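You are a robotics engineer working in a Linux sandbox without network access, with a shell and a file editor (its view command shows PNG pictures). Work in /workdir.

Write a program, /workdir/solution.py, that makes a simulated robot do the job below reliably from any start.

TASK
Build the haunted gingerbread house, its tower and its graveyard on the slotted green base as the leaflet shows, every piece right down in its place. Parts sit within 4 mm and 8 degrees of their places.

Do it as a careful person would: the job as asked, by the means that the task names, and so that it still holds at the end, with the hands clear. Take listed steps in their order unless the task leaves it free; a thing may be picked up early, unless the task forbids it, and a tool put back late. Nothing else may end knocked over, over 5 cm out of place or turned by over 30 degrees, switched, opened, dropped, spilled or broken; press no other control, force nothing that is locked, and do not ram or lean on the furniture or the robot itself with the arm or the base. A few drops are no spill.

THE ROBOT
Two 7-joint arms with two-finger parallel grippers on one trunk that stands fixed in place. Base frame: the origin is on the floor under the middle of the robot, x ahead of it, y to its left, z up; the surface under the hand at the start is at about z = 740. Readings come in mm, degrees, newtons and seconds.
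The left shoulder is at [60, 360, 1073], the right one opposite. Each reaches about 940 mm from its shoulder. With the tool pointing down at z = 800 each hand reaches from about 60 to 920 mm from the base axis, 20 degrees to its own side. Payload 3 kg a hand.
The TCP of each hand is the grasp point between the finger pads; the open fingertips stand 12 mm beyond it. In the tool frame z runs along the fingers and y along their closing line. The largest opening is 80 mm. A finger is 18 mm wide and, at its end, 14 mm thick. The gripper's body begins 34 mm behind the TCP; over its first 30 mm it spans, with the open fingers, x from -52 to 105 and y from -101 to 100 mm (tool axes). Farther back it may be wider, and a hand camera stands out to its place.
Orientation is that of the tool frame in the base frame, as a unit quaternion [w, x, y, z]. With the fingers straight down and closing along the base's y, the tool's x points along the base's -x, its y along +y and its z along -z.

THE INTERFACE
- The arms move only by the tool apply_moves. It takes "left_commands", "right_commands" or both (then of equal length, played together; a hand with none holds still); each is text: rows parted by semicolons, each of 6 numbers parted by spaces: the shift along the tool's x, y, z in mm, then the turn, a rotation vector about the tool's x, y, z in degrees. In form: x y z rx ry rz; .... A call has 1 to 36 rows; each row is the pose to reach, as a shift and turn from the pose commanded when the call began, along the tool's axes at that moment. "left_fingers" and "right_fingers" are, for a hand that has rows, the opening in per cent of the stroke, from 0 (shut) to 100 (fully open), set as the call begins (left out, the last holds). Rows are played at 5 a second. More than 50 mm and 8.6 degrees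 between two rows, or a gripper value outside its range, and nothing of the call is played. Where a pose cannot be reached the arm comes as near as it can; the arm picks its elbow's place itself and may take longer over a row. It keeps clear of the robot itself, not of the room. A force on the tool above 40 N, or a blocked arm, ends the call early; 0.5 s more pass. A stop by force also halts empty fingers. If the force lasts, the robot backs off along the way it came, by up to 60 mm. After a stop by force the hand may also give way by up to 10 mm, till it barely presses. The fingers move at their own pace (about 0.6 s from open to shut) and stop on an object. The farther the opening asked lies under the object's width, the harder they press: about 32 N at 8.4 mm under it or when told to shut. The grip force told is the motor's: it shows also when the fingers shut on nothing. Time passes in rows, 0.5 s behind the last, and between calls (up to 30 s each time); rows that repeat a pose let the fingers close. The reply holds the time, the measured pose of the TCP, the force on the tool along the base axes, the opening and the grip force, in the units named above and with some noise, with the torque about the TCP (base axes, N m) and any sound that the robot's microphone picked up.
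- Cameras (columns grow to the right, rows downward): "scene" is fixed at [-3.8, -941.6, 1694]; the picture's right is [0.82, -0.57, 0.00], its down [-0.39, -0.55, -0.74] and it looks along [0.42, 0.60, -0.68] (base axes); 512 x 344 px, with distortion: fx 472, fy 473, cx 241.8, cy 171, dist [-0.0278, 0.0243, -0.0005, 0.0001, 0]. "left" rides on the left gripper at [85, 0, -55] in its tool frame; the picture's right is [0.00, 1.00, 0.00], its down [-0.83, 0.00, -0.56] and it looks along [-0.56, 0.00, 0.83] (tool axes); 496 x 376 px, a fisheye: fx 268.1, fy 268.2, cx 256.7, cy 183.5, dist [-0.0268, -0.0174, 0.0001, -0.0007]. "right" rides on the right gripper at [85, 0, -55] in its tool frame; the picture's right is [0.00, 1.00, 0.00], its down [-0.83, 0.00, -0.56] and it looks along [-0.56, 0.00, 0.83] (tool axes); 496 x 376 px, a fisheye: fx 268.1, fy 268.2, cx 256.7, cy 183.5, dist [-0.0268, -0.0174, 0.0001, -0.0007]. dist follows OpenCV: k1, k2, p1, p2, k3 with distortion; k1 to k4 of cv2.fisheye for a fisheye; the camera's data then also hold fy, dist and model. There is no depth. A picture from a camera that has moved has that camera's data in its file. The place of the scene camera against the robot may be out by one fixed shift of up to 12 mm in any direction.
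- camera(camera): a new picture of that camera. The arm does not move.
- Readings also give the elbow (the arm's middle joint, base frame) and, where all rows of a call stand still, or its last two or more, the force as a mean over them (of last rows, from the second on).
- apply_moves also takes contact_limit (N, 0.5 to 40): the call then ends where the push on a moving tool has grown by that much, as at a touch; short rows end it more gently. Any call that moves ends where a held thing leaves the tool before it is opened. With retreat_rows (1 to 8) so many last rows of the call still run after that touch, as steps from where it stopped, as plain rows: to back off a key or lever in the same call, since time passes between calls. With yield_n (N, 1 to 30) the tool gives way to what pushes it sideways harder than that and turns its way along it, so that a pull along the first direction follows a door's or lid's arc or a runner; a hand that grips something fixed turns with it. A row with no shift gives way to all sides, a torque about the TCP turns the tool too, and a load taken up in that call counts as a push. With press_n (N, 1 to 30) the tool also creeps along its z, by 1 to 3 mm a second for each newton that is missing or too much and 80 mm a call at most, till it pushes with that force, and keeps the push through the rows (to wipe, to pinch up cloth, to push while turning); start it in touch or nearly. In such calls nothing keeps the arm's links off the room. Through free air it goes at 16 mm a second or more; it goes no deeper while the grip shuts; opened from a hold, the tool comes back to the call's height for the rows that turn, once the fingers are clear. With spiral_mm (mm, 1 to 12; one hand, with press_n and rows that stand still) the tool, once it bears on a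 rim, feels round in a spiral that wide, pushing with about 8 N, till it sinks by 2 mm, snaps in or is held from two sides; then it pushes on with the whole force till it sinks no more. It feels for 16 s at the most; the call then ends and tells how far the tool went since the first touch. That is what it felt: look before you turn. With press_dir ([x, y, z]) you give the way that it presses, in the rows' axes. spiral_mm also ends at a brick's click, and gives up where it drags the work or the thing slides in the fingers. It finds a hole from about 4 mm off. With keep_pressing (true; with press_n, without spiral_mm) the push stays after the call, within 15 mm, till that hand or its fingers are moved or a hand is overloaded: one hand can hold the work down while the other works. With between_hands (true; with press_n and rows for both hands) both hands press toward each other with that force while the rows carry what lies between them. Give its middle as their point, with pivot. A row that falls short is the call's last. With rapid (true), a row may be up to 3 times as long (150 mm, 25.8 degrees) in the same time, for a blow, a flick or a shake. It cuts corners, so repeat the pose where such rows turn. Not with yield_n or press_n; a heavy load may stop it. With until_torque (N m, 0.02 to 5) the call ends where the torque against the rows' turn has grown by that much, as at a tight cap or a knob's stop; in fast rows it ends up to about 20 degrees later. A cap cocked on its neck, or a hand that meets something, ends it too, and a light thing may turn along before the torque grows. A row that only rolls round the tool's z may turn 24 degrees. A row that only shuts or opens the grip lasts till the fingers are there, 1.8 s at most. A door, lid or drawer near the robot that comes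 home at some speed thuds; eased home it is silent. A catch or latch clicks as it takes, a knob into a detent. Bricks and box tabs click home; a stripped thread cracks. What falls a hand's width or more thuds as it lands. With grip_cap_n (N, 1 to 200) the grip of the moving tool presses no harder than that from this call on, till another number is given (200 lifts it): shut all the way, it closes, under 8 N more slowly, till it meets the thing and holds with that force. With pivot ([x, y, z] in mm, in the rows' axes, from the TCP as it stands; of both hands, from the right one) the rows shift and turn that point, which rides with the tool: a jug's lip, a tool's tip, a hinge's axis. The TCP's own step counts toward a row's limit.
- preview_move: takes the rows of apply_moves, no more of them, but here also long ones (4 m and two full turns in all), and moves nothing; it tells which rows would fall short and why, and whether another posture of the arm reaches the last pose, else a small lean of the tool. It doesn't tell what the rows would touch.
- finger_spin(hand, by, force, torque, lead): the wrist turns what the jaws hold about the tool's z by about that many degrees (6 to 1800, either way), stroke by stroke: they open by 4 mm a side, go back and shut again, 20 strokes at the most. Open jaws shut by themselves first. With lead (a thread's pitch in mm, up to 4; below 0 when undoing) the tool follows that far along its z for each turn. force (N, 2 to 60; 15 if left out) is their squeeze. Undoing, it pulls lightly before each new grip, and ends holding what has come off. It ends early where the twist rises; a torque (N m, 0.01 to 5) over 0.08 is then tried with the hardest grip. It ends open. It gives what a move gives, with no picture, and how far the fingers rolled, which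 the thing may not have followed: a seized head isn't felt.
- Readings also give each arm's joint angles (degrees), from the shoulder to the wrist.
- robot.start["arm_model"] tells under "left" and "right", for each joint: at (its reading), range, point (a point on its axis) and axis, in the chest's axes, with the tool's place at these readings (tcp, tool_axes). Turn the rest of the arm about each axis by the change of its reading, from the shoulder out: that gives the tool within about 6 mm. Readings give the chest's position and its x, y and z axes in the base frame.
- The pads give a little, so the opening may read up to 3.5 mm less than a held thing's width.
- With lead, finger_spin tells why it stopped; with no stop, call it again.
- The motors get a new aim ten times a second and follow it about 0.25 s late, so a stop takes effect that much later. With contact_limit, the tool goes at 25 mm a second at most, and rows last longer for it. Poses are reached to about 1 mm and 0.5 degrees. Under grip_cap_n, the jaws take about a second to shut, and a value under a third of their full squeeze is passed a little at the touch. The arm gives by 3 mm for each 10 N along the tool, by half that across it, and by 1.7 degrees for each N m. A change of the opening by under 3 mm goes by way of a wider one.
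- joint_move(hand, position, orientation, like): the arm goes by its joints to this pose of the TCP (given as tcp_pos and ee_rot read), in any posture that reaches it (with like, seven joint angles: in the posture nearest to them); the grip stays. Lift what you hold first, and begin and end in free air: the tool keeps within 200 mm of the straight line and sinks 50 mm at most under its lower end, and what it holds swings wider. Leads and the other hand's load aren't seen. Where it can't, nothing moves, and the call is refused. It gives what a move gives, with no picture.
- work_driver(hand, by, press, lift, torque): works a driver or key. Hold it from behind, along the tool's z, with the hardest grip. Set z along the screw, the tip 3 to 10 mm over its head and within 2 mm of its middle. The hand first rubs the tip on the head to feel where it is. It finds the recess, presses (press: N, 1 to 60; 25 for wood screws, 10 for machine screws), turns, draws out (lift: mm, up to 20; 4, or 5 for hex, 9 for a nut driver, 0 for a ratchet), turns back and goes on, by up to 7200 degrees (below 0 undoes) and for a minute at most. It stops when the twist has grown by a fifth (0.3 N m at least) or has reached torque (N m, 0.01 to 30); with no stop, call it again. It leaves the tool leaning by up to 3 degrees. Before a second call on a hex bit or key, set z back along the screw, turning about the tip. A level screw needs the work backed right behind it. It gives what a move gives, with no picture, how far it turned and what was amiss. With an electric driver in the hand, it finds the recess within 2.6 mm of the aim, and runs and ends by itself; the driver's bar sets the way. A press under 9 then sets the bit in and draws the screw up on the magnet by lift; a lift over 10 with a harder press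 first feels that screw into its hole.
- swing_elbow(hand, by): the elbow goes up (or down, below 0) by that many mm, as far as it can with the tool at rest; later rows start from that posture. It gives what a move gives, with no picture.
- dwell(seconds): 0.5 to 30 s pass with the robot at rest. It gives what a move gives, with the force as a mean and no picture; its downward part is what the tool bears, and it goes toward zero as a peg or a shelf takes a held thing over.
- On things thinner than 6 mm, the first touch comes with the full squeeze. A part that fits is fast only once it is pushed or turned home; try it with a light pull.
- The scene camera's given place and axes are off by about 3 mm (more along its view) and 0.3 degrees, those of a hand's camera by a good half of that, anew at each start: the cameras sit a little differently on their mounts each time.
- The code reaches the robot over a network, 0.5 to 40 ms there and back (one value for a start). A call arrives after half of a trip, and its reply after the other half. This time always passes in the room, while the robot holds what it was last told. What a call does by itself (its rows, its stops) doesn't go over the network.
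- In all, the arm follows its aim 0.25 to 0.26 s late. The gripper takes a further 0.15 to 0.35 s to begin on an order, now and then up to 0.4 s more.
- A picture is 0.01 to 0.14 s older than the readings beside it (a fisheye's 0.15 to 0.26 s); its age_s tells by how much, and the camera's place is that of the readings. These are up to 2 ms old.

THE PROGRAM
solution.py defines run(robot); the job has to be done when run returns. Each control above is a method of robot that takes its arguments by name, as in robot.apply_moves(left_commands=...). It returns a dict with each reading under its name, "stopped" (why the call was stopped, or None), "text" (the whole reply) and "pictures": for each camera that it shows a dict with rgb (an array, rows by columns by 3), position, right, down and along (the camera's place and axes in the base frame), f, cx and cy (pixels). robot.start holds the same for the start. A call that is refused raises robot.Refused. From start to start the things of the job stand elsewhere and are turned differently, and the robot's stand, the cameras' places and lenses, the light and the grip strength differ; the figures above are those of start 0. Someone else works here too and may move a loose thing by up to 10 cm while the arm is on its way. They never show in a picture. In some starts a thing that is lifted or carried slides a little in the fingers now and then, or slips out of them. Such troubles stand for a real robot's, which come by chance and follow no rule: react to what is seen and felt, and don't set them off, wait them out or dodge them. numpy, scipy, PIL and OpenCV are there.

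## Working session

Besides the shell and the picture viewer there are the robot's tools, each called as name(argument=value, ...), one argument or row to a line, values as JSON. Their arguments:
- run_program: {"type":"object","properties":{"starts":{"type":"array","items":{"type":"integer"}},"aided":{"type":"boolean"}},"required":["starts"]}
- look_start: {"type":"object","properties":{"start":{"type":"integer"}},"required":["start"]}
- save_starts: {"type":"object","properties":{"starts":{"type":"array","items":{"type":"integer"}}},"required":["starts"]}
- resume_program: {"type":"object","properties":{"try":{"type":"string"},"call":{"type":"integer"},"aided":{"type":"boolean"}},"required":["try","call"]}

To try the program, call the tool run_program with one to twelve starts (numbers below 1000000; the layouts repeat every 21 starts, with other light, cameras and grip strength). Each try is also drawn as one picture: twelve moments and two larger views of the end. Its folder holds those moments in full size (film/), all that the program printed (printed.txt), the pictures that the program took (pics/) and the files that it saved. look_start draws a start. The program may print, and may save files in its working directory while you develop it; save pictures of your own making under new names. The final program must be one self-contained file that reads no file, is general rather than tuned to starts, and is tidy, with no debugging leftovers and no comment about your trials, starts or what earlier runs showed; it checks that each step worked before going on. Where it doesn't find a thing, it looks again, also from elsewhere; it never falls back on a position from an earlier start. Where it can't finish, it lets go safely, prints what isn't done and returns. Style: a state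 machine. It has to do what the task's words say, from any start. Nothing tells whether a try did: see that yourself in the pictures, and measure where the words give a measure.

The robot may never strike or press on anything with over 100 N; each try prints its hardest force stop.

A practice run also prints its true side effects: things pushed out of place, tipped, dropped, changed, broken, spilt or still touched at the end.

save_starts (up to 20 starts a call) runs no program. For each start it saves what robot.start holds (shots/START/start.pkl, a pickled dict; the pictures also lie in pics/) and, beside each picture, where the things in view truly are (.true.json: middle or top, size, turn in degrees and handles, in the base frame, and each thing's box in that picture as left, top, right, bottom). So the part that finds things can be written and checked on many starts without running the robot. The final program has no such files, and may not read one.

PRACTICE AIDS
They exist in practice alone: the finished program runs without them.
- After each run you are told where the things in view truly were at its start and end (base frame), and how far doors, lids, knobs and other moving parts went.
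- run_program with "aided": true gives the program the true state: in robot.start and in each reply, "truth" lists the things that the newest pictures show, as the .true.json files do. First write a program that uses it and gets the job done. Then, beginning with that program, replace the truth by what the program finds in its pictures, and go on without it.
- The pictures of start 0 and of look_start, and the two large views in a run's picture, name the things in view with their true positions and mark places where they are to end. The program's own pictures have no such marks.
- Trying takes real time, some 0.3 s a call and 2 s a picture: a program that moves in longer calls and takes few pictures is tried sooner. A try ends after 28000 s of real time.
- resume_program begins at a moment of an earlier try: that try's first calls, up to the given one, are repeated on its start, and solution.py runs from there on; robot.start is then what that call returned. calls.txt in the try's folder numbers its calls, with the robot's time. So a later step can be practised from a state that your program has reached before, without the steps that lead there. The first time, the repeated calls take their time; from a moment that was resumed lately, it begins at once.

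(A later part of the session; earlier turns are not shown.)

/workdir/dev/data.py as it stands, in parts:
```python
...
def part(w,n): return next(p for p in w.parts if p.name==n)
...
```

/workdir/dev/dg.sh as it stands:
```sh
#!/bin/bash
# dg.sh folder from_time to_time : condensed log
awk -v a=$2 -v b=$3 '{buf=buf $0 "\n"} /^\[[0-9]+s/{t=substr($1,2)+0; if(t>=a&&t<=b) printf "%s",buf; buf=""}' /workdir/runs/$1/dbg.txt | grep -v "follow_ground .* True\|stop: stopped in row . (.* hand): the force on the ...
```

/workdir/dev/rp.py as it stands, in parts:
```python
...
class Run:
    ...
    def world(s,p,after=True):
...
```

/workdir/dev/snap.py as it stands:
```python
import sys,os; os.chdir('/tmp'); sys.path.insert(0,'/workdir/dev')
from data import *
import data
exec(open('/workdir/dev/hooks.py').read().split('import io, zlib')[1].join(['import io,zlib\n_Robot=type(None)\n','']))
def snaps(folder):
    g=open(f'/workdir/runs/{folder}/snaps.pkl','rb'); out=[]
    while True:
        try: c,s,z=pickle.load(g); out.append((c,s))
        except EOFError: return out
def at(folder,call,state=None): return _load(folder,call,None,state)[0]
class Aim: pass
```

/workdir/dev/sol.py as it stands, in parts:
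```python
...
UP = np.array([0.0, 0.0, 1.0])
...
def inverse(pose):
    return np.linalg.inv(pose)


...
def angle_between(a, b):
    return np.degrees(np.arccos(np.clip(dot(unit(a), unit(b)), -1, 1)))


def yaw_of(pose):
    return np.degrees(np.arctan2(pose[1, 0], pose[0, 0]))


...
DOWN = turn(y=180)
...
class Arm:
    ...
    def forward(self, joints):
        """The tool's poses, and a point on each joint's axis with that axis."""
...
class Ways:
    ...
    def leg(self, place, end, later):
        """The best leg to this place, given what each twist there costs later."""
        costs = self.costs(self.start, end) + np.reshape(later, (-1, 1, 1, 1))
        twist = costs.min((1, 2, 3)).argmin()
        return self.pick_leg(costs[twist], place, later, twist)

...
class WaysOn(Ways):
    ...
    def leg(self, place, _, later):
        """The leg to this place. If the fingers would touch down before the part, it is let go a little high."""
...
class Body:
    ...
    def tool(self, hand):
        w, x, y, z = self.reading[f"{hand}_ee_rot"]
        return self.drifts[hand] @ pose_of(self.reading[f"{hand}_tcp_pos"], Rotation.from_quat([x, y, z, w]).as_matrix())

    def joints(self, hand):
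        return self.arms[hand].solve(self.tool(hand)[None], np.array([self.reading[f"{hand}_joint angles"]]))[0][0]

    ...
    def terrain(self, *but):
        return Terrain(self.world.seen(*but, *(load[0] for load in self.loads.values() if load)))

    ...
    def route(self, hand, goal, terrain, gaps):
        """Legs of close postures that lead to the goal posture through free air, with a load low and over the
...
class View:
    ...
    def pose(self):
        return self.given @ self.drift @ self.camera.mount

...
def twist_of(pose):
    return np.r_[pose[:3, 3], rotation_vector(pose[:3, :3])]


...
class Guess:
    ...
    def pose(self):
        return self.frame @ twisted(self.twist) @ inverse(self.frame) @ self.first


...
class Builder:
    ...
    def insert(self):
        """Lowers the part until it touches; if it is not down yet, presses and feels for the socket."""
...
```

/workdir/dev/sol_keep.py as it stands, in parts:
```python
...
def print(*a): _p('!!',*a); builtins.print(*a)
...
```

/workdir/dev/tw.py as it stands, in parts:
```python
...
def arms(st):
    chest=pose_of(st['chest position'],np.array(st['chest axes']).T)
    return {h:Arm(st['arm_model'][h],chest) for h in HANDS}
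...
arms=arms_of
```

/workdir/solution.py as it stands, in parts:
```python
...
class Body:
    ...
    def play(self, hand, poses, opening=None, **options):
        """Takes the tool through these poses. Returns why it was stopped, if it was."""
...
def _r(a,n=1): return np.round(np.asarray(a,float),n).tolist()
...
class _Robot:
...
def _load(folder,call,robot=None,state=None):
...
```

```bash
cd /workdir/dev; ls ../runs | tail -9; ./dg.sh 026_start150 0 1300 170 | head -150
```

```text
025_start129
026_start150
026_start151
026_start155
026_start159
026_start160
026_start163
026_start166
026_start167
confirm window gable p11 True [-0.1,-0.5,0,-0.3,-0.1,-0.1] e0.53 n2580 w0.83 
confirm door gable p11 True [-0.5,-0.5,0.1,-0.4,0,0.3] e0.54 n2402 w0.84 
confirm side wall p11 True [-0.5,-0.5,0,-0.1,-0.2,0.2] e0.55 n954 w0.85 
confirm side wall p11 True [-0.5,-0.3,-0.1,-0.4,-0.1,-0.0] e0.50 n1529 w0.74 
confirm tree p11 True [-0.4,-0.6,-0.4,0,-0.2,-0.2] e0.75 n684 w0.87 
confirm fence p11 True [-0.3,0,0.1,0.5,-0.1,0.1] e0.75 n550 w0.83 
confirm fence p11 True [-0.3,0,0.1,0.1,0,-0.0] e0.70 n459 w0.88 
confirm gravestone p11 True [-0.1,0,0,-0.1,0,0.0] e0.89 n272 w0.99 
confirm gravestone p11 True [0.1,0.1,0,-0.1,0,-0.0] e0.86 n203 w0.90 
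confirm gravestone p11 True [0.2,0.1,0,-0.2,0,-0.0] e0.82 n170 w0.88 
search roof p11 True ([814.1,-514.8,746.6],6,False) e0.82 n857 w1.09 
search spire p11 True ([852.9,-247.5,761.5],0,False) e0.79 n525 w1.05 
search wide drum p11 True ([938.9,-236.6,761.5],0,False) e0.76 n622 w1.09 faced 48.7
search slim drum p11 True ([713.5,-507.3,758.1],95,False) e0.65 n380 w0.93 faced 20.8
search chimney p11 True ([768.4,-210.3,762.0],0,False) e0.72 n564 w0.89 
search pumpkin p11 True ([598.1,-180.3,749.5],0,False) e0.77 n362 w1.05 faced 1.7
search ghost p11 True ([644.7,-494.9,754.9],98,False) e0.57 n212 w0.76 
search roof p12 True ([814.2,-514.1,747.0],7,False) e0.84 n1410 w1.11 
search spire p13 True ([852.8,-247.8,761.5],0,False) e0.76 n665 w1.04 
search wide drum p14 True ([939.2,-236.8,761.5],0,False) e0.75 n725 w1.11 faced 59.8
search slim drum p15 True ([713.8,-507.5,757.2],92,False) e0.71 n595 w0.98 faced 37.4
search chimney p16 True ([768.5,-210.6,761.8],0,False) e0.75 n710 w0.93 
search pumpkin p17 True ([598.2,-180.3,749.5],0,False) e0.75 n469 w1.05 faced 2.6
search ghost p18 True ([645.0,-494.9,754.3],95,False) e0.55 n397 w0.83 
confirm ghost p19 True [0.1,0.1,-0.2,-0.6,-1.2,21.0] e0.50 n302 w0.80 faced 0.4
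confirm ghost p20 True [0,-0.1,0.4,0.8,0.8,-3.7] e0.48 n461 w0.86 faced 1.1
confirm ghost p21 True [-0.2,0,0.1,0.4,1.1,-1.9] e0.47 n612 w0.88 faced 1.9
[149s c69 p21] survey
[149s c69 p21] plan chimney right cost 0.0 w22 lean 0 -> bench chimney step 0
confirm chimney p22 True [0.0,0,-0.1,0,0,0.1] e0.99 n255 w1.11 
[178s c79 p22] pick
measure_load chimney p23 True [0.9,1.1,-0.1,1.8,-0.4,-0.4] e0.82 n244  
[184s c84 p23] carry
release [0.5,0.8,0.2,0,-0.2,-0.0] F [0.5,0.5,0.5] gap 21.2 lean 2
[194s c92 p23] insert
measure_seat chimney p24 True [-0.4,-0.3,-0.3,-0.1,0.2,0.3] e0.88 n221 w0.99 
[195s c94 p24] check
[195s c94 p24] plan pumpkin right cost 0.3 w29 lean 0 -> bench spire step 0
confirm pumpkin p25 True [-2.5,-0.8,0.1,0,0,-0.0] e0.86 n193 w1.10 faced 1.3
[210s c102 p25] pick
measure_load pumpkin p26 True [1.3,0.2,-0.2,0.9,-3.1,0.1] e0.75 n187  faced 1.3
[217s c107 p26] carry
release [-0.2,-0.6,0.9,0.2,0,-0.1] F [0.1,0.6,0.3] gap 27.8 lean 3
[227s c115 p26] insert
measure_seat pumpkin p27 True [0.4,0.2,-0.8,-0.2,0.1,0.1] e0.88 n163 w1.17 faced 1.3
[228s c117 p27] check
[228s c117 p27] plan side wall right cost 0.6 w61 lean 20 -> base side wall step 2
confirm side wall p28 True [-0.3,-0.7,-0.9,-0.3,0,-0.1] e0.83 n802 w1.04 
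[245s c128 p28] pick
measure_load side wall p30 True [0.3,0,0.1,0.8,-0.2,-0.1] e0.83 n1221  
[256s c135 p30] carry
release [-0.1,0.3,-0.4,0.1,0.1,0.1] F [2.7,1.1,3.4] gap 60.7 lean 20
[266s c143 p30] insert
measure_seat side wall p32 True [0.2,-0.3,0,-0.9,-0.1,0.3] e0.74 n1037 w1.03 
[268s c146 p32] check
[268s c146 p32] plan side wall right cost 5.6 w61 lean 20 -> base side wall step 2
confirm side wall p33 True [0.2,-0.7,-0.3,-0.1,0,-0.1] e0.71 n668 w0.89 
[292s c156 p33] pick
stop: row 16 (right hand): the held thing left the tool; the comm F [-0.3,0.8,-0.4]  []
!! draw: the base did not go all the way: row 16 (right hand): the held thing left the tool; the commanded pose is now the measured one
[307s c160 p33] draw
confirm roof p42 True [-1.1,-0.3,-0.4,0.3,0.5,-0.1] e0.75 n880 w1.01 
confirm spire p42 True [0.5,0.4,0,0,0.1,0.0] e0.83 n668 w1.11 
confirm wide drum p42 True [0.5,0.2,0,0,0,-0.0] e0.71 n782 w0.98 faced 61.4
confirm slim drum p42 True [-0.2,0.1,0.5,2.8,0.4,1.1] e0.62 n361 w0.87 faced 20.0
confirm chimney p42 True [-0.1,0.1,0.1,-0.4,0.2,0.0] e0.75 n313 w0.95 
confirm pumpkin p42 True [0.0,-0.1,-0.1,0,0,0.0] e0.84 n216 w1.11 faced 1.3
confirm window gable p42 True [-0.4,0,0.1,0,0.1,0.0] e0.52 n2177 w0.81 
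confirm door gable p42 True [0.1,0,0,0,-0.1,-0.3] e0.55 n2248 w0.86 
confirm side wall p42 True [-0.3,0.3,0,0.4,0.1,-0.5] e0.48 n850 w0.78 
confirm side wall p42 False [0.0,0,0,0,0,0.0] e0.03 n2215 w0.03 
confirm side wall p43 False [0,0,0,0,0,0.0] e0.03 n650 w0.09 
confirm tree p43 True [0.1,0.3,-0.5,-0.2,0.1,-0.0] e0.76 n870 w0.88 
confirm fence p43 True [-0.2,0.3,0,-0.4,0,-0.0] e0.65 n515 w0.70 
confirm fence p43 True [0.2,0.3,-0.1,-0.1,0,0.0] e0.68 n900 w0.90 
confirm gravestone p43 True [0.2,0.4,-0.1,-0.1,0,0.1] e0.83 n392 w0.99 
confirm gravestone p43 True [0.3,0.4,-0.1,0,0,0.1] e0.85 n335 w1.01 
confirm gravestone p43 True [0.5,0.2,-0.1,0.2,0,0.5] e0.76 n241 w0.88 
confirm ghost p43 True [-0.4,-0.3,0.9,0.6,-0.2,-0.0] e0.49 n269 w0.76 faced 1.9
search side wall p43 True ([662.0,-87.5,772.5],91,False) e0.38 n1545 w0.61 
search side wall p44 True ([663.4,-88.2,772.9],91,False) e0.36 n2063 w0.61 
[384s c196 p44] survey
[384s c196 p44] plan side wall right cost 8.2 w61 lean 41 -> bench side wall step 0
confirm side wall p45 True [-0.5,-1.0,-1.2,0,0,-0.6] e0.50 n863 w0.75 
!! pick: the fingers did not close on the side wall
[414s c209 p45] pick
search side wall p47 True ([693.6,-95.7,771.9],90,False) e0.72 n703 w0.98 
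search side wall p48 True ([693.7,-95.5,771.9],90,False) e0.71 n1316 w1.01 
[441s c219 p48] find
[441s c219 p48] plan side wall right cost 9.0 w61 lean 30 -> bench side wall step 0
confirm side wall p49 True [0.3,-0.1,-1.8,0,-0.4,-0.1] e0.85 n474 w1.03 
[464s c231 p49] pick
measure_load side wall p51 True [-1.2,-11.3,2.6,-12.3,0.5,-0.4] e0.71 n1331  
[485s c239 p51] carry
measure_load side wall p53 True [-0.1,-0.5,0.6,0.1,0,0.1] e0.67 n1270  
[502s c247 p53] carry
stop: None F [-0.5,-0.4,5.1] press []
stop: None F [0.9,1.4,6.9] spiral [[3.1,-3.2,-8.6]]
release [-2.8,-3.0,-0.5,0,0.2,0.5] F [0.9,1.4,6.9] gap 60.4 lean 48
[530s c257 p53] insert
measure_seat side wall p57 None [0.4,-0.5,0,0,0,-0.1] e0.17 n971 w0.44 
[557s c269 p57] check
search side wall p59 True ([700.7,119.1,768.1],90,False) e0.79 n482 w1.06 
search side wall p60 True ([700.9,119.8,768.5],90,False) e0.81 n1220 w1.13 
[585s c278 p60] find
[585s c278 p60] plan side wall left cost 1.9 w7 lean 30 -> base side wall step 2
confirm side wall p61 True [0.4,0.1,-0.1,-0.4,0.1,0.1] e0.85 n557 w1.18 
[618s c287 p61] pick
measure_load side wall p63 True [-0.6,-0.8,0.3,0,0.1,0.1] e0.75 n861  
[632s c294 p63] carry
release [-0.2,0.6,0.4,0.1,0,-0.0] F [0.5,0.1,-0.7] gap 6.5 lean 30
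[642s c302 p63] insert
measure_seat side wall p65 True [0.6,-0.2,-0.3,0.8,0.1,0.2] e0.82 n990 w1.06 
[643s c305 p65] check
[643s c305 p65] plan side wall right cost 3.8 w61 lean 0 -> base side wall step 2
confirm side wall p66 True [0.4,-1.5,-0.8,-0.1,0.1,0.0] e0.76 n805 w0.94 
[661s c315 p66] pick
stop: row 19 (right hand): the held thing left the tool; the comm F [-0.8,-1.2,-0.6]  []
!! draw: the base did not go all the way: row 19 (right hand): the held thing left the tool; the commanded pose is now the measured one
[676s c319 p66] draw
confirm roof p75 True [0.3,0.3,0.6,0.4,0.3,-1.1] e0.77 n950 w1.04 
confirm spire p75 True [-0.1,-0.6,0,0.1,0.1,0.0] e0.78 n779 w1.07 
confirm wide drum p75 True [-0.6,-0.3,0,0,0,-1.5] e0.72 n729 w0.99 faced 51.3
confirm slim drum p75 True [0.6,-0.2,0.1,0.6,-0.3,-0.2] e0.70 n331 w0.86 faced 9.7
confirm chimney p75 True [-0.3,0,0.2,0.8,-0.1,0.1] e0.71 n370 w0.93 
confirm pumpkin p75 True [-0.3,-0.1,0,0,0,0.0] e0.90 n252 w1.16 faced 1.3
confirm window gable p75 True [-0.4,-0.3,0.3,-0.1,0.1,0.1] e0.50 n2581 w0.79 
confirm door gable p75 True [-0.4,0.1,0.2,0.1,0.2,-0.1] e0.56 n2652 w0.87 
confirm side wall p75 True [-1.2,0.9,0.8,0,-0.2,0.2] e0.57 n2579 w0.82 
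confirm side wall p75 True [0.8,0.1,-0.5,0,-0.3,-0.2] e0.71 n1776 w0.98 
confirm tree p75 True [0.3,-0.2,-0.1,0,0,-0.6] e0.87 n816 w0.99 
confirm fence p75 True [-0.4,-0.2,0,0.4,0,-0.1] e0.65 n572 w0.73 
confirm fence p75 True [-0.4,-0.3,0,0.5,0,-0.0] e0.73 n928 w0.90 
confirm gravestone p75 True [-0.4,-0.6,0,0.6,-0.1,0.2] e0.85 n362 w0.98 
confirm gravestone p75 True [-0.5,-0.6,-0.1,0.2,-0.1,0.6] e0.84 n281 w0.95 
confirm gravestone p75 True [-0.6,-0.4,-0.1,-0.1,-0.1,0.4] e0.82 n257 w0.95 
confirm ghost p75 True [0.4,0.6,-1.6,0,1.6,-0.0] e0.56 n286 w0.80 faced 1.9
[738s c350 p75] survey
[738s c350 p75] plan side wall right cost 0.0 w7 lean 0 -> base side wall step 2
confirm side wall p76 True [-0.6,0.1,0,0.2,0.1,0.0] e0.58 n615 w0.89 
[769s c361 p76] pick
measure_load side wall p78 True [0.0,-0.5,0.6,0.1,-0.4,-0.0] e0.60 n1007  
[780s c369 p78] carry
release [-0.2,-0.2,0.4,-0.2,-0.1,0.3] F [0.6,-0.1,-0.2] gap 6.7 lean 1
[790s c377 p78] insert
measure_seat side wall p80 True [-0.1,0.2,-0.3,0.4,0.1,-0.0] e0.55 n912 w0.85 
[791s c380 p80] check
[791s c380 p80] plan side wall left cost 10.2 w61 lean 1 -> air side wall step 0
confirm side wall p81 True [0.2,0.1,0.9,0.2,0,-0.2] e0.88 n624 w1.11 
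[815s c392 p81] pick
```

View /workdir/runs/026_start150/film.png

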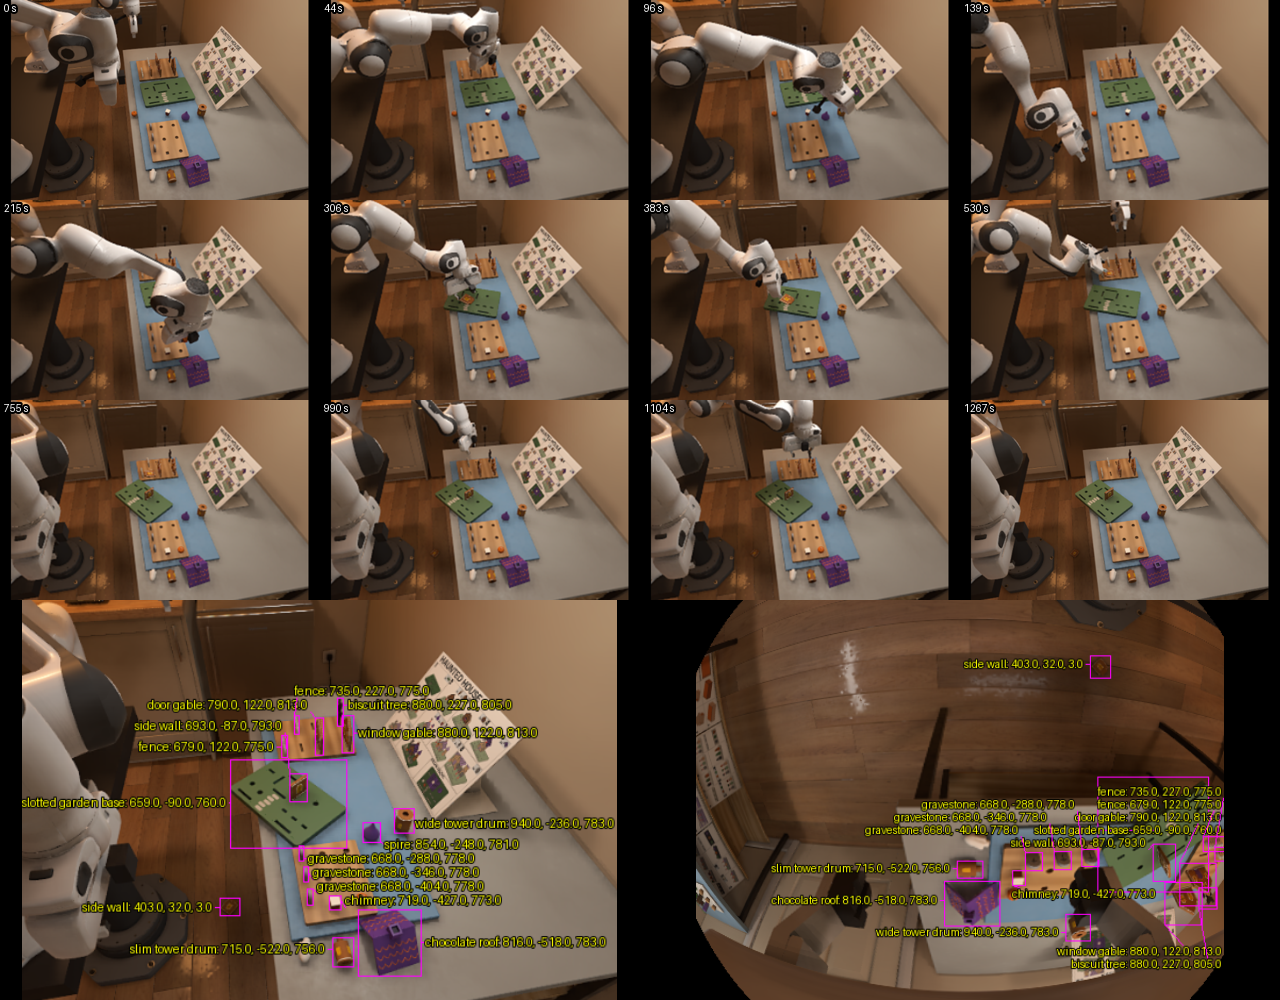

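```bash
cd /workdir/dev; ./dg.sh 026_start150 792 1300 170 | grep -v "^confirm .* True" | head -50; grep -n "" ../runs/026_start150/calls.txt | sed -n '150,162p;312,320p;390,402p' | cut -c1-260
```

```text
[815s c392 p81] pick
stop: row 21 (left hand): the held thing left the tool; the comma F [0.5,0.7,0.3]  []
sound [('heard','thud')]
[825s c395 p81] carry
!! carry: the left arm was stopped on its way: row 21 (left hand): the held thing left the tool; the commanded pose is now the measured one
[827s c397 p81] recover
search side wall p83 False None e0.24 n247 w0.38 
[842s c404 p83] find
confirm side wall p92 False [0,0,0,0,0,-0.0] e0.02 n958 w-0.04 
confirm side wall p93 False [0.0,0,0,0,0,-0.0] e0.11 n675 w0.05 
search side wall p93 False None e0.43 n556 w0.38 
[914s c437 p93] survey
confirm side wall p102 False [0.0,0,0,0,0,0.0] e0.03 n882 w-0.04 
confirm side wall p103 False [0,0,0,0,0,0.0] e0.12 n663 w0.04 
search side wall p103 False None e0.15 n147 w0.36 
[991s c469 p103] survey
[991s c469 p103] plan
confirm side wall p112 False [0.0,0,0,0,0,0.0] e0.03 n1050 w-0.03 
confirm side wall p113 False [0.0,0,0,0,0,-0.0] e0.12 n679 w0.05 
search side wall p113 False None e0.48 n153 w0.32 
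[1070s c501 p113] survey
[1070s c501 p113] plan
confirm side wall p122 False [0.0,0,0,0,0,-0.0] e0.03 n942 w-0.04 
confirm side wall p123 False [0,0,0,0,0,-0.0] e0.12 n671 w0.06 
search side wall p123 False None e0.45 n550 w0.37 
[1155s c533 p123] survey
[1155s c533 p123] plan
confirm side wall p132 False [0.0,0,0,0,0,0.0] e0.03 n858 w-0.04 
confirm side wall p133 False [0.0,0,0,0,0,-0.0] e0.13 n673 w0.04 
search side wall p133 False None e0.16 n333 w0.35 
[1245s c565 p133] survey
[1245s c565 p133] plan
[1267s c566 p133] finish
150:150 285.8 s apply_moves
151:151 286.8 s dwell
152:152 286.8 s camera
153:153 288.2 s apply_moves
154:154 289.9 s apply_moves
155:155 290.7 s apply_moves
156:156 292.4 s apply_moves
157:157 300.7 s apply_moves
158:158 304.3 s apply_moves
159:159 305.7 s apply_moves
160:160 307.2 s apply_moves
161:161 312.0 s apply_moves
162:162 316.2 s apply_moves
312:312 657.3 s apply_moves
313:313 659.1 s apply_moves
314:314 659.8 s apply_moves
315:315 661.4 s apply_moves
316:316 669.0 s apply_moves
317:317 673.1 s apply_moves
318:318 674.5 s apply_moves
319:319 676.0 s apply_moves
320:320 680.5 s apply_moves
390:390 812.6 s apply_moves
391:391 813.3 s apply_moves
392:392 814.9 s apply_moves
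393:393 816.3 s apply_moves
394:394 820.3 s apply_moves
395:395 824.9 s apply_moves
396:396 826.0 s dwell
397:397 827.1 s apply_moves
398:398 828.9 s apply_moves
399:399 833.5 s apply_moves
400:400 834.5 s dwell
401:401 834.6 s camera
402:402 841.0 s apply_moves
```

```bash
cd /workdir/dev; for s in 151 159 160 166 163 155 167; do echo == $s; grep -c . ../runs/026_start$s/dbg.txt; grep "!!\|spiral\|press\|sound\|False\|None" ../runs/026_start$s/dbg.txt | grep -v "search .* True" | cut -c1-160 | head -12; done; cat t2.py | head -40
```

```text
== 151
320
    find_ground base p2 True ([732.1, -38.4, 768.0], 0, False) e0.60 n2351 w0.78 
    find_ground bench p2 True ([731.3, -42.4, 764.5], 0, False) e0.74 n1341 w0.92 
    find_ground leaflet p11 True ([996.6, 9.9, 740.0], 0, False) e0.70 n1954 w0.92 
    confirm spire p21 False [0.0, -0.0, 0.0, 0.0, 0.0, 0.0] e0.11 n262 w-0.09 
      stop: None F [-2.2, 0.2, 6.6] press []
      stop: stopped in row 1 (right hand): it sank and bears again, or is held fro F [0.4, -0.9, 0.9] spiral [[-4.4, 0.6, -9.0]]
      stop: None F [-2.3, -0.1, 7.6] press []
      stop: None F [-0.4, 0.1, -0.9] press []
      stop: None F [0.5, 0.8, 0.2] press []
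!! sim 1322 s, real 1689 s, cpu 213 s, mem 393 MB
== 159
312
    find_ground base p2 True ([658.1, 3.9, 768.0], 0, False) e0.75 n2541 w0.96 
    find_ground bench p2 True ([629.2, 6.4, 764.5], 0, False) e0.67 n2759 w0.90 
    find_ground leaflet p12 True ([851.0, -22.8, 740.0], 0, False) e0.64 n3284 w0.88 
      stop: None F [-1.8, 1.6, 5.5] press []
      stop: stopped in row 1 (left hand): it sank and bears again, or is held from F [-0.7, 0.4, -0.2] spiral [[-0.3, -0.2, -7.4]]
      stop: None F [-4.9, 1.2, 5.7] press []
      stop: stopped in row 1 (left hand): it sank and bears again, or is held from F [-0.7, 0.1, 0.7] spiral [[-1.3, -0.4, -9.2]]
    confirm fence p112 False [0.0, 0.0, 0.0, -0.0, -0.0, -0.0] e0.51 n395 w0.43 
!! sim 1267 s, real 1618 s, cpu 204 s, mem 378 MB
== 160
329
    find_ground base p2 True ([642.3, -56.1, 768.0], 0, False) e0.66 n2715 w0.86 
    find_ground bench p2 True ([679.4, -92.6, 764.5], 0, False) e0.55 n2615 w0.75 
    find_ground leaflet p12 True ([941.6, -48.2, 740.0], 0, False) e0.68 n2545 w0.90 
      stop: None F [-2.4, -1.5, 5.7] press []
      stop: stopped in row 1 (right hand): it sank and bears again, or is held fro F [0.2, -0.9, 1.1] spiral [[-0.9, -0.8, -8.1]]
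      stop: None F [-1.2, -2.6, 1.1] press []
      stop: None F [1.5, 3.4, 5.0] spiral [[-1.0, -4.2, 0.0]]
      stop: None F [-1.2, -0.3, 7.1] press []
      stop: None F [-1.5, -1.7, 9.2] press []
    confirm fence p120 False [0.0, 0.0, 0.0, 0.0, -0.0, 0.0] e0.54 n373 w0.45 
      stop: None F [-1.2, 0.4, 0.1] press []
      stop: None F [-1.4, -0.5, 1.0] press []
== 166
304
    find_ground base p2 True ([709.3, -36.9, 768.0], 0, False) e0.56 n2164 w0.74 
    find_ground bench p2 True ([730.8, -42.9, 764.5], 0, False) e0.83 n1203 w1.02 
    find_ground leaflet p11 True ([977.8, -157.9, 740.0], 0, False) e0.64 n2566 w0.83 
      stop: None F [-2.2, -3.8, 9.3] press []
      stop: stopped in row 1 (right hand): it sank and bears again, or is held fro F [0.0, -0.8, 1.0] spiral [[-0.8, -0.5, -7.8]]
!! sim 1158 s, real 1537 s, cpu 170 s, mem 406 MB
== 163
343
    find_ground base p2 True ([788.5, 110.2, 768.0], 0, False) e0.61 n1570 w0.78 
    find_ground bench p2 True ([727.3, 55.3, 764.5], 0, False) e0.82 n1268 w1.02 
    find_ground leaflet p11 True ([958.4, 9.3, 740.0], 0, False) e0.69 n2898 w0.89 
      stop: None F [-2.7, 0.5, 8.8] press []
      stop: None F [-3.2, 0.6, 8.3] press []
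      stop: None F [-2.5, 0.6, 5.0] press []
      stop: stopped in row 1 (left hand): it sank and bears again, or is held from F [0.2, 0.2, 1.2] spiral [[-2.2, -1.1, -9.3]]
!! sim 1415 s, real 1842 s, cpu 245 s, mem 404 MB
== 155
307
    find_ground base p2 True ([680.2, 6.0, 768.0], 0, False) e0.77 n2211 w0.94 
    find_ground bench p2 True ([682.1, 5.9, 764.5], 0, False) e0.67 n1262 w0.82 
    find_ground leaflet p12 True ([926.4, 77.4, 740.0], 0, False) e0.69 n2911 w0.88 
      stop: None F [0.6, -0.2, -0.9] press []
      stop: None F [-0.5, -5.7, 7.5] spiral [[-0.1, -1.1, -0.6]]
      stop: None F [-1.3, -1.1, 0.7] press []
      stop: None F [5.1, -8.5, 8.4] spiral [[-3.7, -2.0, -0.2]]
      stop: None F [0.0, 0.3, 0.3] press []
      stop: None F [-1.1, -0.8, 0.3] press []
    confirm ghost p72 False [0.0, 0.0, 0.0, -0.0, 0.0, 0.0] e0.39 n177 w0.43 faced 1.3
    confirm fence p114 False [0.0, 0.0, -0.0, 0.0, 0.0, 0.0] e0.51 n399 w0.42 
!! sim 1256 s, real 1646 s, cpu 215 s, mem 378 MB
== 167
263
    find_ground base p2 True ([728.8, -41.6, 768.0], 0, False) e0.67 n2269 w0.85 
    find_ground bench p2 True ([729.1, -41.7, 764.5], 0, False) e0.86 n1402 w1.08 
    find_ground leaflet p11 True ([973.7, 88.5, 740.0], 0, False) e0.62 n2471 w0.81 
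!! sim 1051 s, real 1429 s, cpu 144 s, mem 384 MB
from rt import *
from snap import _load
import zlib
def house(arm,j):
    T,P,A=arm.forward(j[None]); return P[0,5]-np.sign(arm.shoulder[1])*73*A[0,5],P[0,3]
for folder in sys.argv[1:]:
    out=[]
    for c,s in snaps(folder):
        if s not in('LIFT','INSERT'): continue
        b=_load(folder,c,None,s)[0]; h=b.leg.hand; arm=b.body.arms[h]; j=b.body.joints(h); T=b.body.tool(h)
        k=arm.solve(T[None],b.leg.joints[None])[0][0]
        (a,e),(a2,e2)=house(arm,j),house(arm,k)
        out.append(f"{h[0]}{np.linalg.norm(e-e2):.0f}/{np.linalg.norm(a-a2):.0f}/{(a-a2)[2]:.0f}")
    print(folder,' '.join(out))
```

```bash
cd /workdir/dev; export OMP_NUM_THREADS=1; for d in ../runs/02[0-6]_* ../runs/01[5-9]_*; do [ -f $d/dbg.txt ] && awk -v d=$(basename $d) '/\] plan /{p=$0} /\] pick/{t=$1} /left the tool/&&/stop:/{print d, t, substr(p,index(p,"plan")+5,60)} /left the fingers/{print d,t,"FING", substr(p,index(p,"plan")+5,60)}' $d/dbg.txt; done; cat > /tmp/h4.py <<'E'
import sys; sys.path.insert(0,'/workdir/dev')
from snap import *
np.set_printoptions(precision=1,suppress=True,linewidth=170)
f='026_start150'
print([x for x in snaps(f) if 385<x[0]<400])
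b=at(f,393,'CARRY'); w=b.world; l=b.leg; B=inverse(w.bench.pose)
print('bench',w.bench.pose[:3,3],'base',(B@w.base.pose)[:3,3],yaw_of(B@w.base.pose))
print('tool',(B@b.body.tool('left'))[:3,3],b.body.joints('left'))
b2=at(f,395,'RECOVER'); print('drop',(B@b2.body.tool('left'))[:3,3],b2.body.joints('left'),'goal',b2.leg.joints,b2.leg.place.pose[:3,3])
legs=b.body.route('left',b2.leg.joints,b.body.terrain(),[61])
for g in legs: print(len(g),(B@b.body.arms['left'].forward(g[::max(1,len(g)//6)])[0])[:,:3,3].tolist().__repr__()[:0], (B@b.body.arms['left'].forward(g[::max(1,len(g)//6)])[0])[:,:3,3].round().tolist())
E
python /tmp/h4.py; python t2.py 026_start151 026_start160 026_start163
```

```text
020_start100 [1800s ghost right cost 19.5 w27 lean 21 -> bench spire step 0
020_start88 [589s FING wide drum right cost 0.1 w40 lean 0 -> base wide drum step 5
020_start88 [1300s pumpkin right cost 3.0 w29 lean 45 -> base pumpkin step 7
020_start95 [1357s gravestone left cost 2.9 w26 lean 40 -> base gravestone step
020_start95 [1357s FING gravestone left cost 2.9 w26 lean 40 -> base gravestone step
022_start108 [1028s tree left cost 0.0 w7 lean 1 -> base tree step 7
023_start121 [978s tree left cost 0.0 w7 lean 0 -> base tree step 7
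023_start125 [334s FING roof right cost 1.1 w22 lean 23 -> base roof step 4
026_start150 [292s side wall right cost 5.6 w61 lean 20 -> base side wall step 
026_start150 [661s side wall right cost 3.8 w61 lean 0 -> base side wall step 2
026_start150 [815s side wall left cost 10.2 w61 lean 1 -> air side wall step 0
016_start72 [210s side wall left cost 1.4 w7 lean 30 -> base side wall step 2
016_start79 [1564s gravestone right cost 13.7 w31 lean 36 -> base gravestone st
016_start79 [1564s FING gravestone right cost 13.7 w31 lean 36 -> base gravestone st
016_start79 [1822s gravestone right cost 8.3 w31 lean 36 -> base gravestone ste
016_start79 [1822s FING gravestone right cost 8.3 w31 lean 36 -> base gravestone ste
016_start79 [2137s gravestone right cost 9.8 w31 lean 36 -> base gravestone ste
016_start79 [2137s FING gravestone right cost 9.8 w31 lean 36 -> base gravestone ste
016_start79 [2228s gravestone right cost 9.7 w31 lean 35 -> base gravestone ste
016_start79 [2228s FING gravestone right cost 9.7 w31 lean 35 -> base gravestone ste
016_start79 [2322s gravestone right cost 9.6 w31 lean 35 -> base gravestone ste
016_start79 [2322s FING gravestone right cost 9.6 w31 lean 35 -> base gravestone ste
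016_start79 [2435s gravestone right cost 9.8 w31 lean 36 -> base gravestone ste
016_start79 [2435s FING gravestone right cost 9.8 w31 lean 36 -> base gravestone ste
019_start89 [1105s door gable left cost 27.6 w72 lean 1 -> bench door gable ste
019_start89 [1105s FING door gable left cost 27.6 w72 lean 1 -> bench door gable ste
[(392, 'LIFT'), (393, 'CARRY'), (397, 'FIND')]
bench [778.3 -93.4 764.5] base [  -3.5 -119.3    3.5] 34.25197725149093
tool [-212.   -64.9   53.2] [ 35.4  46.2 -17.9  90.7  17.8  45.7  11.5]
026_start151 r22/18/-4 r26/12/-0 r59/42/-10 r2/1/0 r4/2/0 r64/28/-9 l38/12/2 l70/40/7 l17/6/2 l10/5/2 l37/14/0 l33/13/-0 r32/17/7 r8/3/1 r13/5/0 r21/9/2 r7/4/-0 r29/12/-0 r12/9/-0 r3/1/0 r84/30/-2 r19/8/-0 r40/14/-3 r51/18/12 l83/42/-5 l12/6/1 l8/3/-0 l8/3/0 l21/10/3 l30/17/4 r93/13/-2 r78/8/1 r32/14/-5 r84/29/6 l40/15/-2 l135/63/4 l44/22/0 l79/32/-0
026_start160 r5/2/0 r8/3/-0 l124/21/2 l110/26/11 l52/21/-0 l14/6/0 l70/27/-0 l99/36/0 r72/28/-0 r29/11/-0 r17/7/-0 r54/24/-0 r8/8/1 l35/14/0 r71/17/-2 r8/0/-0 r17/9/-1 r1/0/0 r3/2/0 r89/32/3 r3/1/-0 r28/9/6 r85/46/-8 r37/20/4 l15/12/-3 l72/22/7 l47/18/-3 l2/1/-0 r62/19/-6 r4/1/-1 l5/3/-2 l7/3/-1 l30/6/1 l159/0/-0 r151/53/2 r25/18/0 l177/61/2 l93/36/6 l23/12/0 l26/12/-0
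026_start163 r12/5/-1 l26/12/0 r43/19/-0 r54/24/0 l122/47/-1 l111/41/-0 l134/47/1 l134/47/0 l172/42/4 l72/50/5 l67/28/-0 l80/31/-0 l108/40/0 l100/37/-0 r54/27/3 r24/9/3 r48/23/6 r37/16/4 r122/50/0 r40/16/0 l65/38/3 l48/22/5 r41/14/-3 r37/47/-33 r83/25/-5 r57/29/-17 r104/47/-10 l58/17/4 l48/20/0 l19/7/0 r63/20/-6 r36/28/6 r77/9/-1 r68/6/0 r36/16/3 r30/13/3 l16/6/-1 l103/61/4 l12/6/0 l61/26/0Traceback (most recent call last):
  File "/tmp/h4.py", line 9, in <module>
    b2=at(f,395,'RECOVER'); print('drop',(B@b2.body.tool('left'))[:3,3],b2.body.joints('left'),'goal',b2.leg.joints,b2.leg.place.pose[:3,3])
  File "/workdir/dev/snap.py", line 10, in at
    def at(folder,call,state=None): return _load(folder,call,None,state)[0]
                                           ~~~~~^^^^^^^^^^^^^^^^^^^^^^^^
  File "<string>", line 23, in _load
EOFError: Ran out of input
```

```bash
cd /workdir/dev; export OMP_NUM_THREADS=1; cat > /tmp/h4.py <<'E'
import sys; sys.path.insert(0,'/workdir/dev')
from snap import *
np.set_printoptions(precision=1,suppress=True,linewidth=170)
f='026_start150'
b=at(f,393,'CARRY'); w=b.world; l=b.leg; B=inverse(w.bench.pose)
b2=at(f,397,'FIND'); print('drop',(B@b2.body.tool('left'))[:3,3],b2.body.joints('left'),'goal',b2.leg.joints,b2.leg.place.pose[:3,3], (B@b2.leg.part.pose)[:3,3])
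legs=b.body.route('left',b2.leg.joints,b.body.terrain(),[61])
for g in legs: print(len(g), (B@b.body.arms['left'].forward(g[::max(1,len(g)//6)])[0])[:,:3,3].round().tolist())
for c in (156,315):
    b=at(f,c,'DRAW'); w=b.world; B=inverse(w.bench.pose)
    print(c,[( *(B@p)[:2,3].round().tolist(),round(yaw_of(B@p))) for p in w.path[::6]], 'grasp',twist_of(b.leg.grasp@inverse(DOWN)))
    print('rows',len(w.path))
for c in (160,319):
    b=at(f,c,'SURVEY'); w=b.world; B=inverse(w.bench.pose); print(c,(B@w.base.pose)[:3,3],yaw_of(B@w.base.pose))
for c in (196,350):
    b=at(f,c,'PLAN'); w=b.world; B=inverse(w.bench.pose); print(c,(B@w.base.pose)[:3,3],yaw_of(B@w.base.pose),len(w.path))
E
python /tmp/h4.py; grep -h "release\|draw" ../runs/026_start163/dbg.txt | head -5;  grep -l "\] draw" ../runs/0*/dbg.txt | while read f; do echo $f $(grep -c "\] draw" $f) $(grep "!! draw" $f | cut -c40-140); done
```

```text
drop [-271.4 -101.8   78.3] [ -4.2  40.6  13.1  98.3  39.7  58.2 -95.2] goal [  -3.8   39.9   10.8   98.6   46.2   61.1 -108.8] [-277.1 -104.4   73.4] [-274.1 -107.6   15.2]
5 [[-212.0, -65.0, 53.0], [-212.0, -65.0, 61.0], [-212.0, -65.0, 68.0], [-212.0, -65.0, 76.0], [-212.0, -65.0, 83.0]]
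58 [[-212.0, -65.0, 83.0], [-230.0, -74.0, 70.0], [-243.0, -83.0, 62.0], [-254.0, -91.0, 59.0], [-261.0, -96.0, 62.0], [-268.0, -100.0, 70.0], [-274.0, -101.0, 83.0]]
156 [(-41.0, 9.0, 93), (-23.0, -27.0, 93), (-11.0, -51.0, 83), (-11.0, -69.0, 73), (-11.0, -87.0, 63), (-11.0, -105.0, 53), (-11.0, -123.0, 43), (-5.0, -141.0, 33), (10.0, -141.0, 23), (10.0, -141.0, 13), (10.0, -138.0, 3), (10.0, -120.0, 0), (10.0, -102.0, 0), (4.0, -84.0, 0)] grasp [ -0.   -1.4  50.8  15.7  15.7 -89. ]
rows 80
315 [(11.0, -74.0, 68), (11.0, -92.0, 67), (5.0, -110.0, 60), (-4.0, -128.0, 53), (-10.0, -143.0, 46), (-13.0, -143.0, 39), (-4.0, -143.0, 31), (8.0, -143.0, 24), (8.0, -143.0, 17), (8.0, -143.0, 10), (8.0, -137.0, 2), (8.0, -119.0, 0), (8.0, -101.0, 0), (2.0, -83.0, 0)] grasp [  0.   0.  36.   0.  -0. -90.]
rows 80
160 [   9.8 -141.3    3.5] 22.628209042332497
319 [  11.5 -143.9    3.5] 12.429246611303704
196 [ 12.1 -66.9   3.5] 67.8504174890991 80
350 [  -2.7 -121.3    3.5] 34.16654935265774 0
    release [0.1, 0.3, 0.2, -0.2, 0.1, -0.1] F [-1.2, -2.5, 2.7] gap 30.8 lean 53
    release [-0.9, -0.4, 0.3, -0.2, 0.2, 0.2] F [1.2, 0.2, 1.0] gap 30.5 lean 0
    release [-0.1, -0.1, 1.6, -0.1, -0.0, 0.2] F [0.3, 0.5, 0.4] gap 27.4 lean 3
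    release [-0.7, -0.7, -1.0, 0.1, 0.0, -0.0] F [-1.2, 0.7, 4.8] gap 60.3 lean 1
[409s c182 p37 cpu0.0] draw
../runs/016_start79/dbg.txt 1
../runs/020_start100/dbg.txt 2
../runs/022_start108/dbg.txt 1
../runs/023_start121/dbg.txt 1
../runs/023_start124/dbg.txt 1
../runs/023_start129/dbg.txt 1
../runs/026_start150/dbg.txt 2 y: stopped in row 16 (right hand): the held thing left the tool; the commanded pose is now the measur y: stopped in row 19 (right hand): the held thing left the tool; the commanded pose is now the measur
../runs/026_start163/dbg.txt 1
../runs/026_start166/dbg.txt 1
```

```bash
cd /workdir/dev; export OMP_NUM_THREADS=1; cat > /tmp/h5.py <<'E'
import sys; sys.path.insert(0,'/workdir/dev')
from snap import *
np.set_printoptions(precision=1,suppress=True,linewidth=170)
def d(w,p): q=inverse(w.bench.pose)@p; return (*q[:2,3].round().tolist(),round(yaw_of(q)))
for f in ('020_start100','022_start108','023_start121','023_start124','023_start129','026_start150','026_start163','026_start166'):
    S=snaps(f)
    for i,(c,s) in enumerate(S):
        if s=='DRAW':
            try:
                b=at(f,c,s); w=b.world; g=b.leg.grasp
                b1=at(f,*S[i+1]); b2=at(f,*S[i+2])
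                print(f,int(f.split('start')[1])%21,c,b.leg.hand,'z %.0f lean %.0f'%(g[2,3],angle_between(g[:3,2],-UP)),'from',d(w,w.base.pose),'plan',d(w,w.path[-1]),'tool',d(b1.world,b1.world.base.pose),'seen',d(b2.world,b2.world.base.pose),'grip',b.body.reading[b.leg.hand+'_gripper_force'])
            except Exception as e: print(f,e)
E
python /tmp/h5.py
```

```text
020_start100 'World' object has no attribute 'path'
020_start100 'World' object has no attribute 'path'
022_start108 3 154 right z 51 lean 20 from (-45.0, 20.0, 93) plan (-0.0, -81.0, 0) tool (-0.0, -81.0, 0) seen (-1.0, -82.0, 2) grip 39.3
023_start121 16 155 left z 36 lean 10 from (-54.0, 57.0, 91) plan (0.0, -30.0, 0) tool (-1.0, -29.0, 0) seen (0.0, -31.0, 2) grip 24.0
023_start124 19 94 right z 36 lean 0 from (-8.0, -21.0, 74) plan (0.0, -32.0, 0) tool (0.0, -32.0, 0) seen (9.0, -102.0, 52) grip 21.1
023_start129 3 148 right z 51 lean 20 from (-45.0, 20.0, 93) plan (0.0, -81.0, 0) tool (0.0, -82.0, 0) seen (3.0, -83.0, 2) grip 32.6
026_start150 3 156 right z 51 lean 20 from (-45.0, 20.0, 93) plan (1.0, -81.0, 0) tool (10.0, -141.0, 23) seen (12.0, -67.0, 68) grip 22.2
026_start150 3 315 right z 36 lean 0 from (11.0, -69.0, 68) plan (-1.0, -80.0, 0) tool (11.0, -144.0, 12) seen (-3.0, -121.0, 34) grip 22.3
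026_start163 16 177 left z 36 lean 10 from (-54.0, 57.0, 91) plan (0.0, -31.0, 0) tool (0.0, -31.0, 0) seen (0.0, -34.0, 2) grip 29.4
026_start166 19 102 right z 36 lean 0 from (-8.0, -21.0, 74) plan (-0.0, -32.0, 0) tool (2.0, -33.0, 0) seen (1.0, -32.0, 1) grip 31.4
```

```bash
cd /workdir/dev; export OMP_NUM_THREADS=1; cat build.py; python build.py hooks; cat >> ../solution.py <<'E'

def run(robot):
    b,st,n=_load('026_start150',156,_Robot(robot),'DRAW'); b.body.reading=robot.start
    body,w,hand=b.body,b.world,b.leg.hand
    handle=inverse(w.base.pose)@body.tool(hand)
    for i in range(0,40,3):
        body.play(hand,[p@handle for p in w.path[i:i+3]])
        r=body.reading
        t=robot.camera(camera='scene')
        tr=[(x['name'][:9],x.get('middle'),x.get('turn')) for x in t['truth'] if 'base' in x['name'] or ('side wall' in x['name'] and x['middle'][1]<100)] if i else t['truth'][0]
        q=body.tool(hand)@inverse(handle)
        builtins.print(i,r[hand+'_contact_force'],r[hand+'_torque'],r[hand+'_finger_gap'],'want',_r(q[:2,3],0),round(yaw_of(q)),tr,r['stopped'])
        robot.camera(camera='right')
E
```

```text
import glob,sys
src=''.join(open(f).read() for f in sorted(glob.glob('/workdir/dev/src/*.py'))).rstrip()+'\n'
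open('/workdir/dev/sol.py','w').write(src)
if len(sys.argv)>1:
    extra=''.join('\n\n'+open(f'/workdir/dev/{a}.py').read() for a in sys.argv[1:] if a!='final')
    open('/workdir/solution.py','w').write(src+extra)
```

resume_program(
  try="026_start150",
  call=156,
  aided=true,
)

```text
start 150: the program crashed; ended at 295 s after 5 calls; force stops 0; side effects: hh side is still touched; picture: runs/027_start150/film.png
truly, at the start (base frame, mm): slotted garden base middle [800.0, -47.0, 760.0], turned 3.0 degrees; door gable middle [790.0, 123.0, 813.0], turned -90.0 degrees; window gable middle [880.0, 123.0, 813.0], turned -90.0 degrees; side wall middle [735.0, 123.0, 789.0], turned -90.0 degrees; side wall middle [790.0, 228.0, 789.0], turned -90.0 degrees; biscuit tree middle [880.0, 228.0, 805.0], turned -90.0 degrees; fence middle [680.0, 123.0, 775.0], turned -90.0 degrees; fence middle [735.0, 228.0, 775.0], turned -90.0 degrees; gravestone middle [668.0, -287.0, 778.0], turned -90.0 degrees; gravestone middle [668.0, -345.0, 778.0], turned -90.0 degrees; gravestone middle [668.0, -403.0, 778.0], turned -90.0 degrees; chocolate roof middle [816.0, -518.0, 783.0], turned 97.0 degrees; chimney middle [769.0, -210.0, 769.0], turned -126.0 degrees; wide tower drum middle [940.0, -236.0, 783.0], turned 133.0 degrees; slim tower drum middle [715.0, -522.0, 756.0], turned -180.0 degrees; spire middle [854.0, -247.0, 781.0], turned 153.0 degrees
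truly, at the end (base frame, mm): slotted garden base middle [770.0, -66.0, 760.0], turned 4.0 degrees; door gable middle [790.0, 123.0, 813.0], turned -90.0 degrees; window gable middle [880.0, 123.0, 813.0], turned -90.0 degrees; side wall middle [779.0, -36.0, 794.0], turned -86.0 degrees; side wall middle [790.0, 228.0, 789.0], turned -90.0 degrees; biscuit tree middle [880.0, 228.0, 805.0], turned -90.0 degrees; fence middle [680.0, 123.0, 775.0], turned -90.0 degrees; fence middle [735.0, 228.0, 775.0], turned -90.0 degrees; gravestone middle [668.0, -287.0, 778.0], turned -90.0 degrees; gravestone middle [668.0, -345.0, 778.0], turned -90.0 degrees; gravestone middle [668.0, -403.0, 778.0], turned -90.0 degrees; chocolate roof middle [816.0, -518.0, 783.0], turned 97.0 degrees; chimney middle [719.0, -427.0, 773.0], turned -90.0 degrees; wide tower drum middle [940.0, -236.0, 783.0], turned 133.0 degrees; slim tower drum middle [715.0, -522.0, 756.0], turned -180.0 degrees; spire middle [854.0, -247.0, 781.0], turned 153.0 degrees
0 [3.5, 4.2, 1.4] [0.14, -0.18, 0.1] 60.4 want [777.0, -55.0] 3 {'name': 'slotted garden base', 'centre': [788.0, -55.0, 760.0], 'size': [284.0, 184.0, 17.0], 'yaw': 4.0, 'tilt': 0, 'foot_top_z': [752.0, 769.0]} None
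Traceback (most recent call last):
  File "solution.py", line 2941, in run
    tr=[(x['name'][:9],x.get('middle'),x.get('turn')) for x in t['truth'] if 'base' in x['name'] or ('side wall' in x['name'] and x['middle'][1]<100)] if i else t['truth'][0]
                                                                                                                                  ~^^^^^^^^^^
KeyError: 'middle'
```

```bash
cd /workdir; sed -i "s/tr=\[(x\['name'\]\[:9\].*/tr=[(x['name'][:4],x['centre'],x['yaw'],x['tilt']) for x in t['truth'] if 'base' in x['name'] or ('side wall' in x['name'] and x['centre'][1]<100)]/; s/range(0,40,3)/range(0,60,3)/" solution.py; tail -8 solution.py | cut -c1-200
```

```text
    for i in range(0,60,3):
        body.play(hand,[p@handle for p in w.path[i:i+3]])
        r=body.reading
        t=robot.camera(camera='scene')
        tr=[(x['name'][:4],x['centre'],x['yaw'],x['tilt']) for x in t['truth'] if 'base' in x['name'] or ('side wall' in x['name'] and x['centre'][1]<100)]
        q=body.tool(hand)@inverse(handle)
        builtins.print(i,r[hand+'_contact_force'],r[hand+'_torque'],r[hand+'_finger_gap'],'want',_r(q[:2,3],0),round(yaw_of(q)),tr,r['stopped'])
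        robot.camera(camera='right')
```

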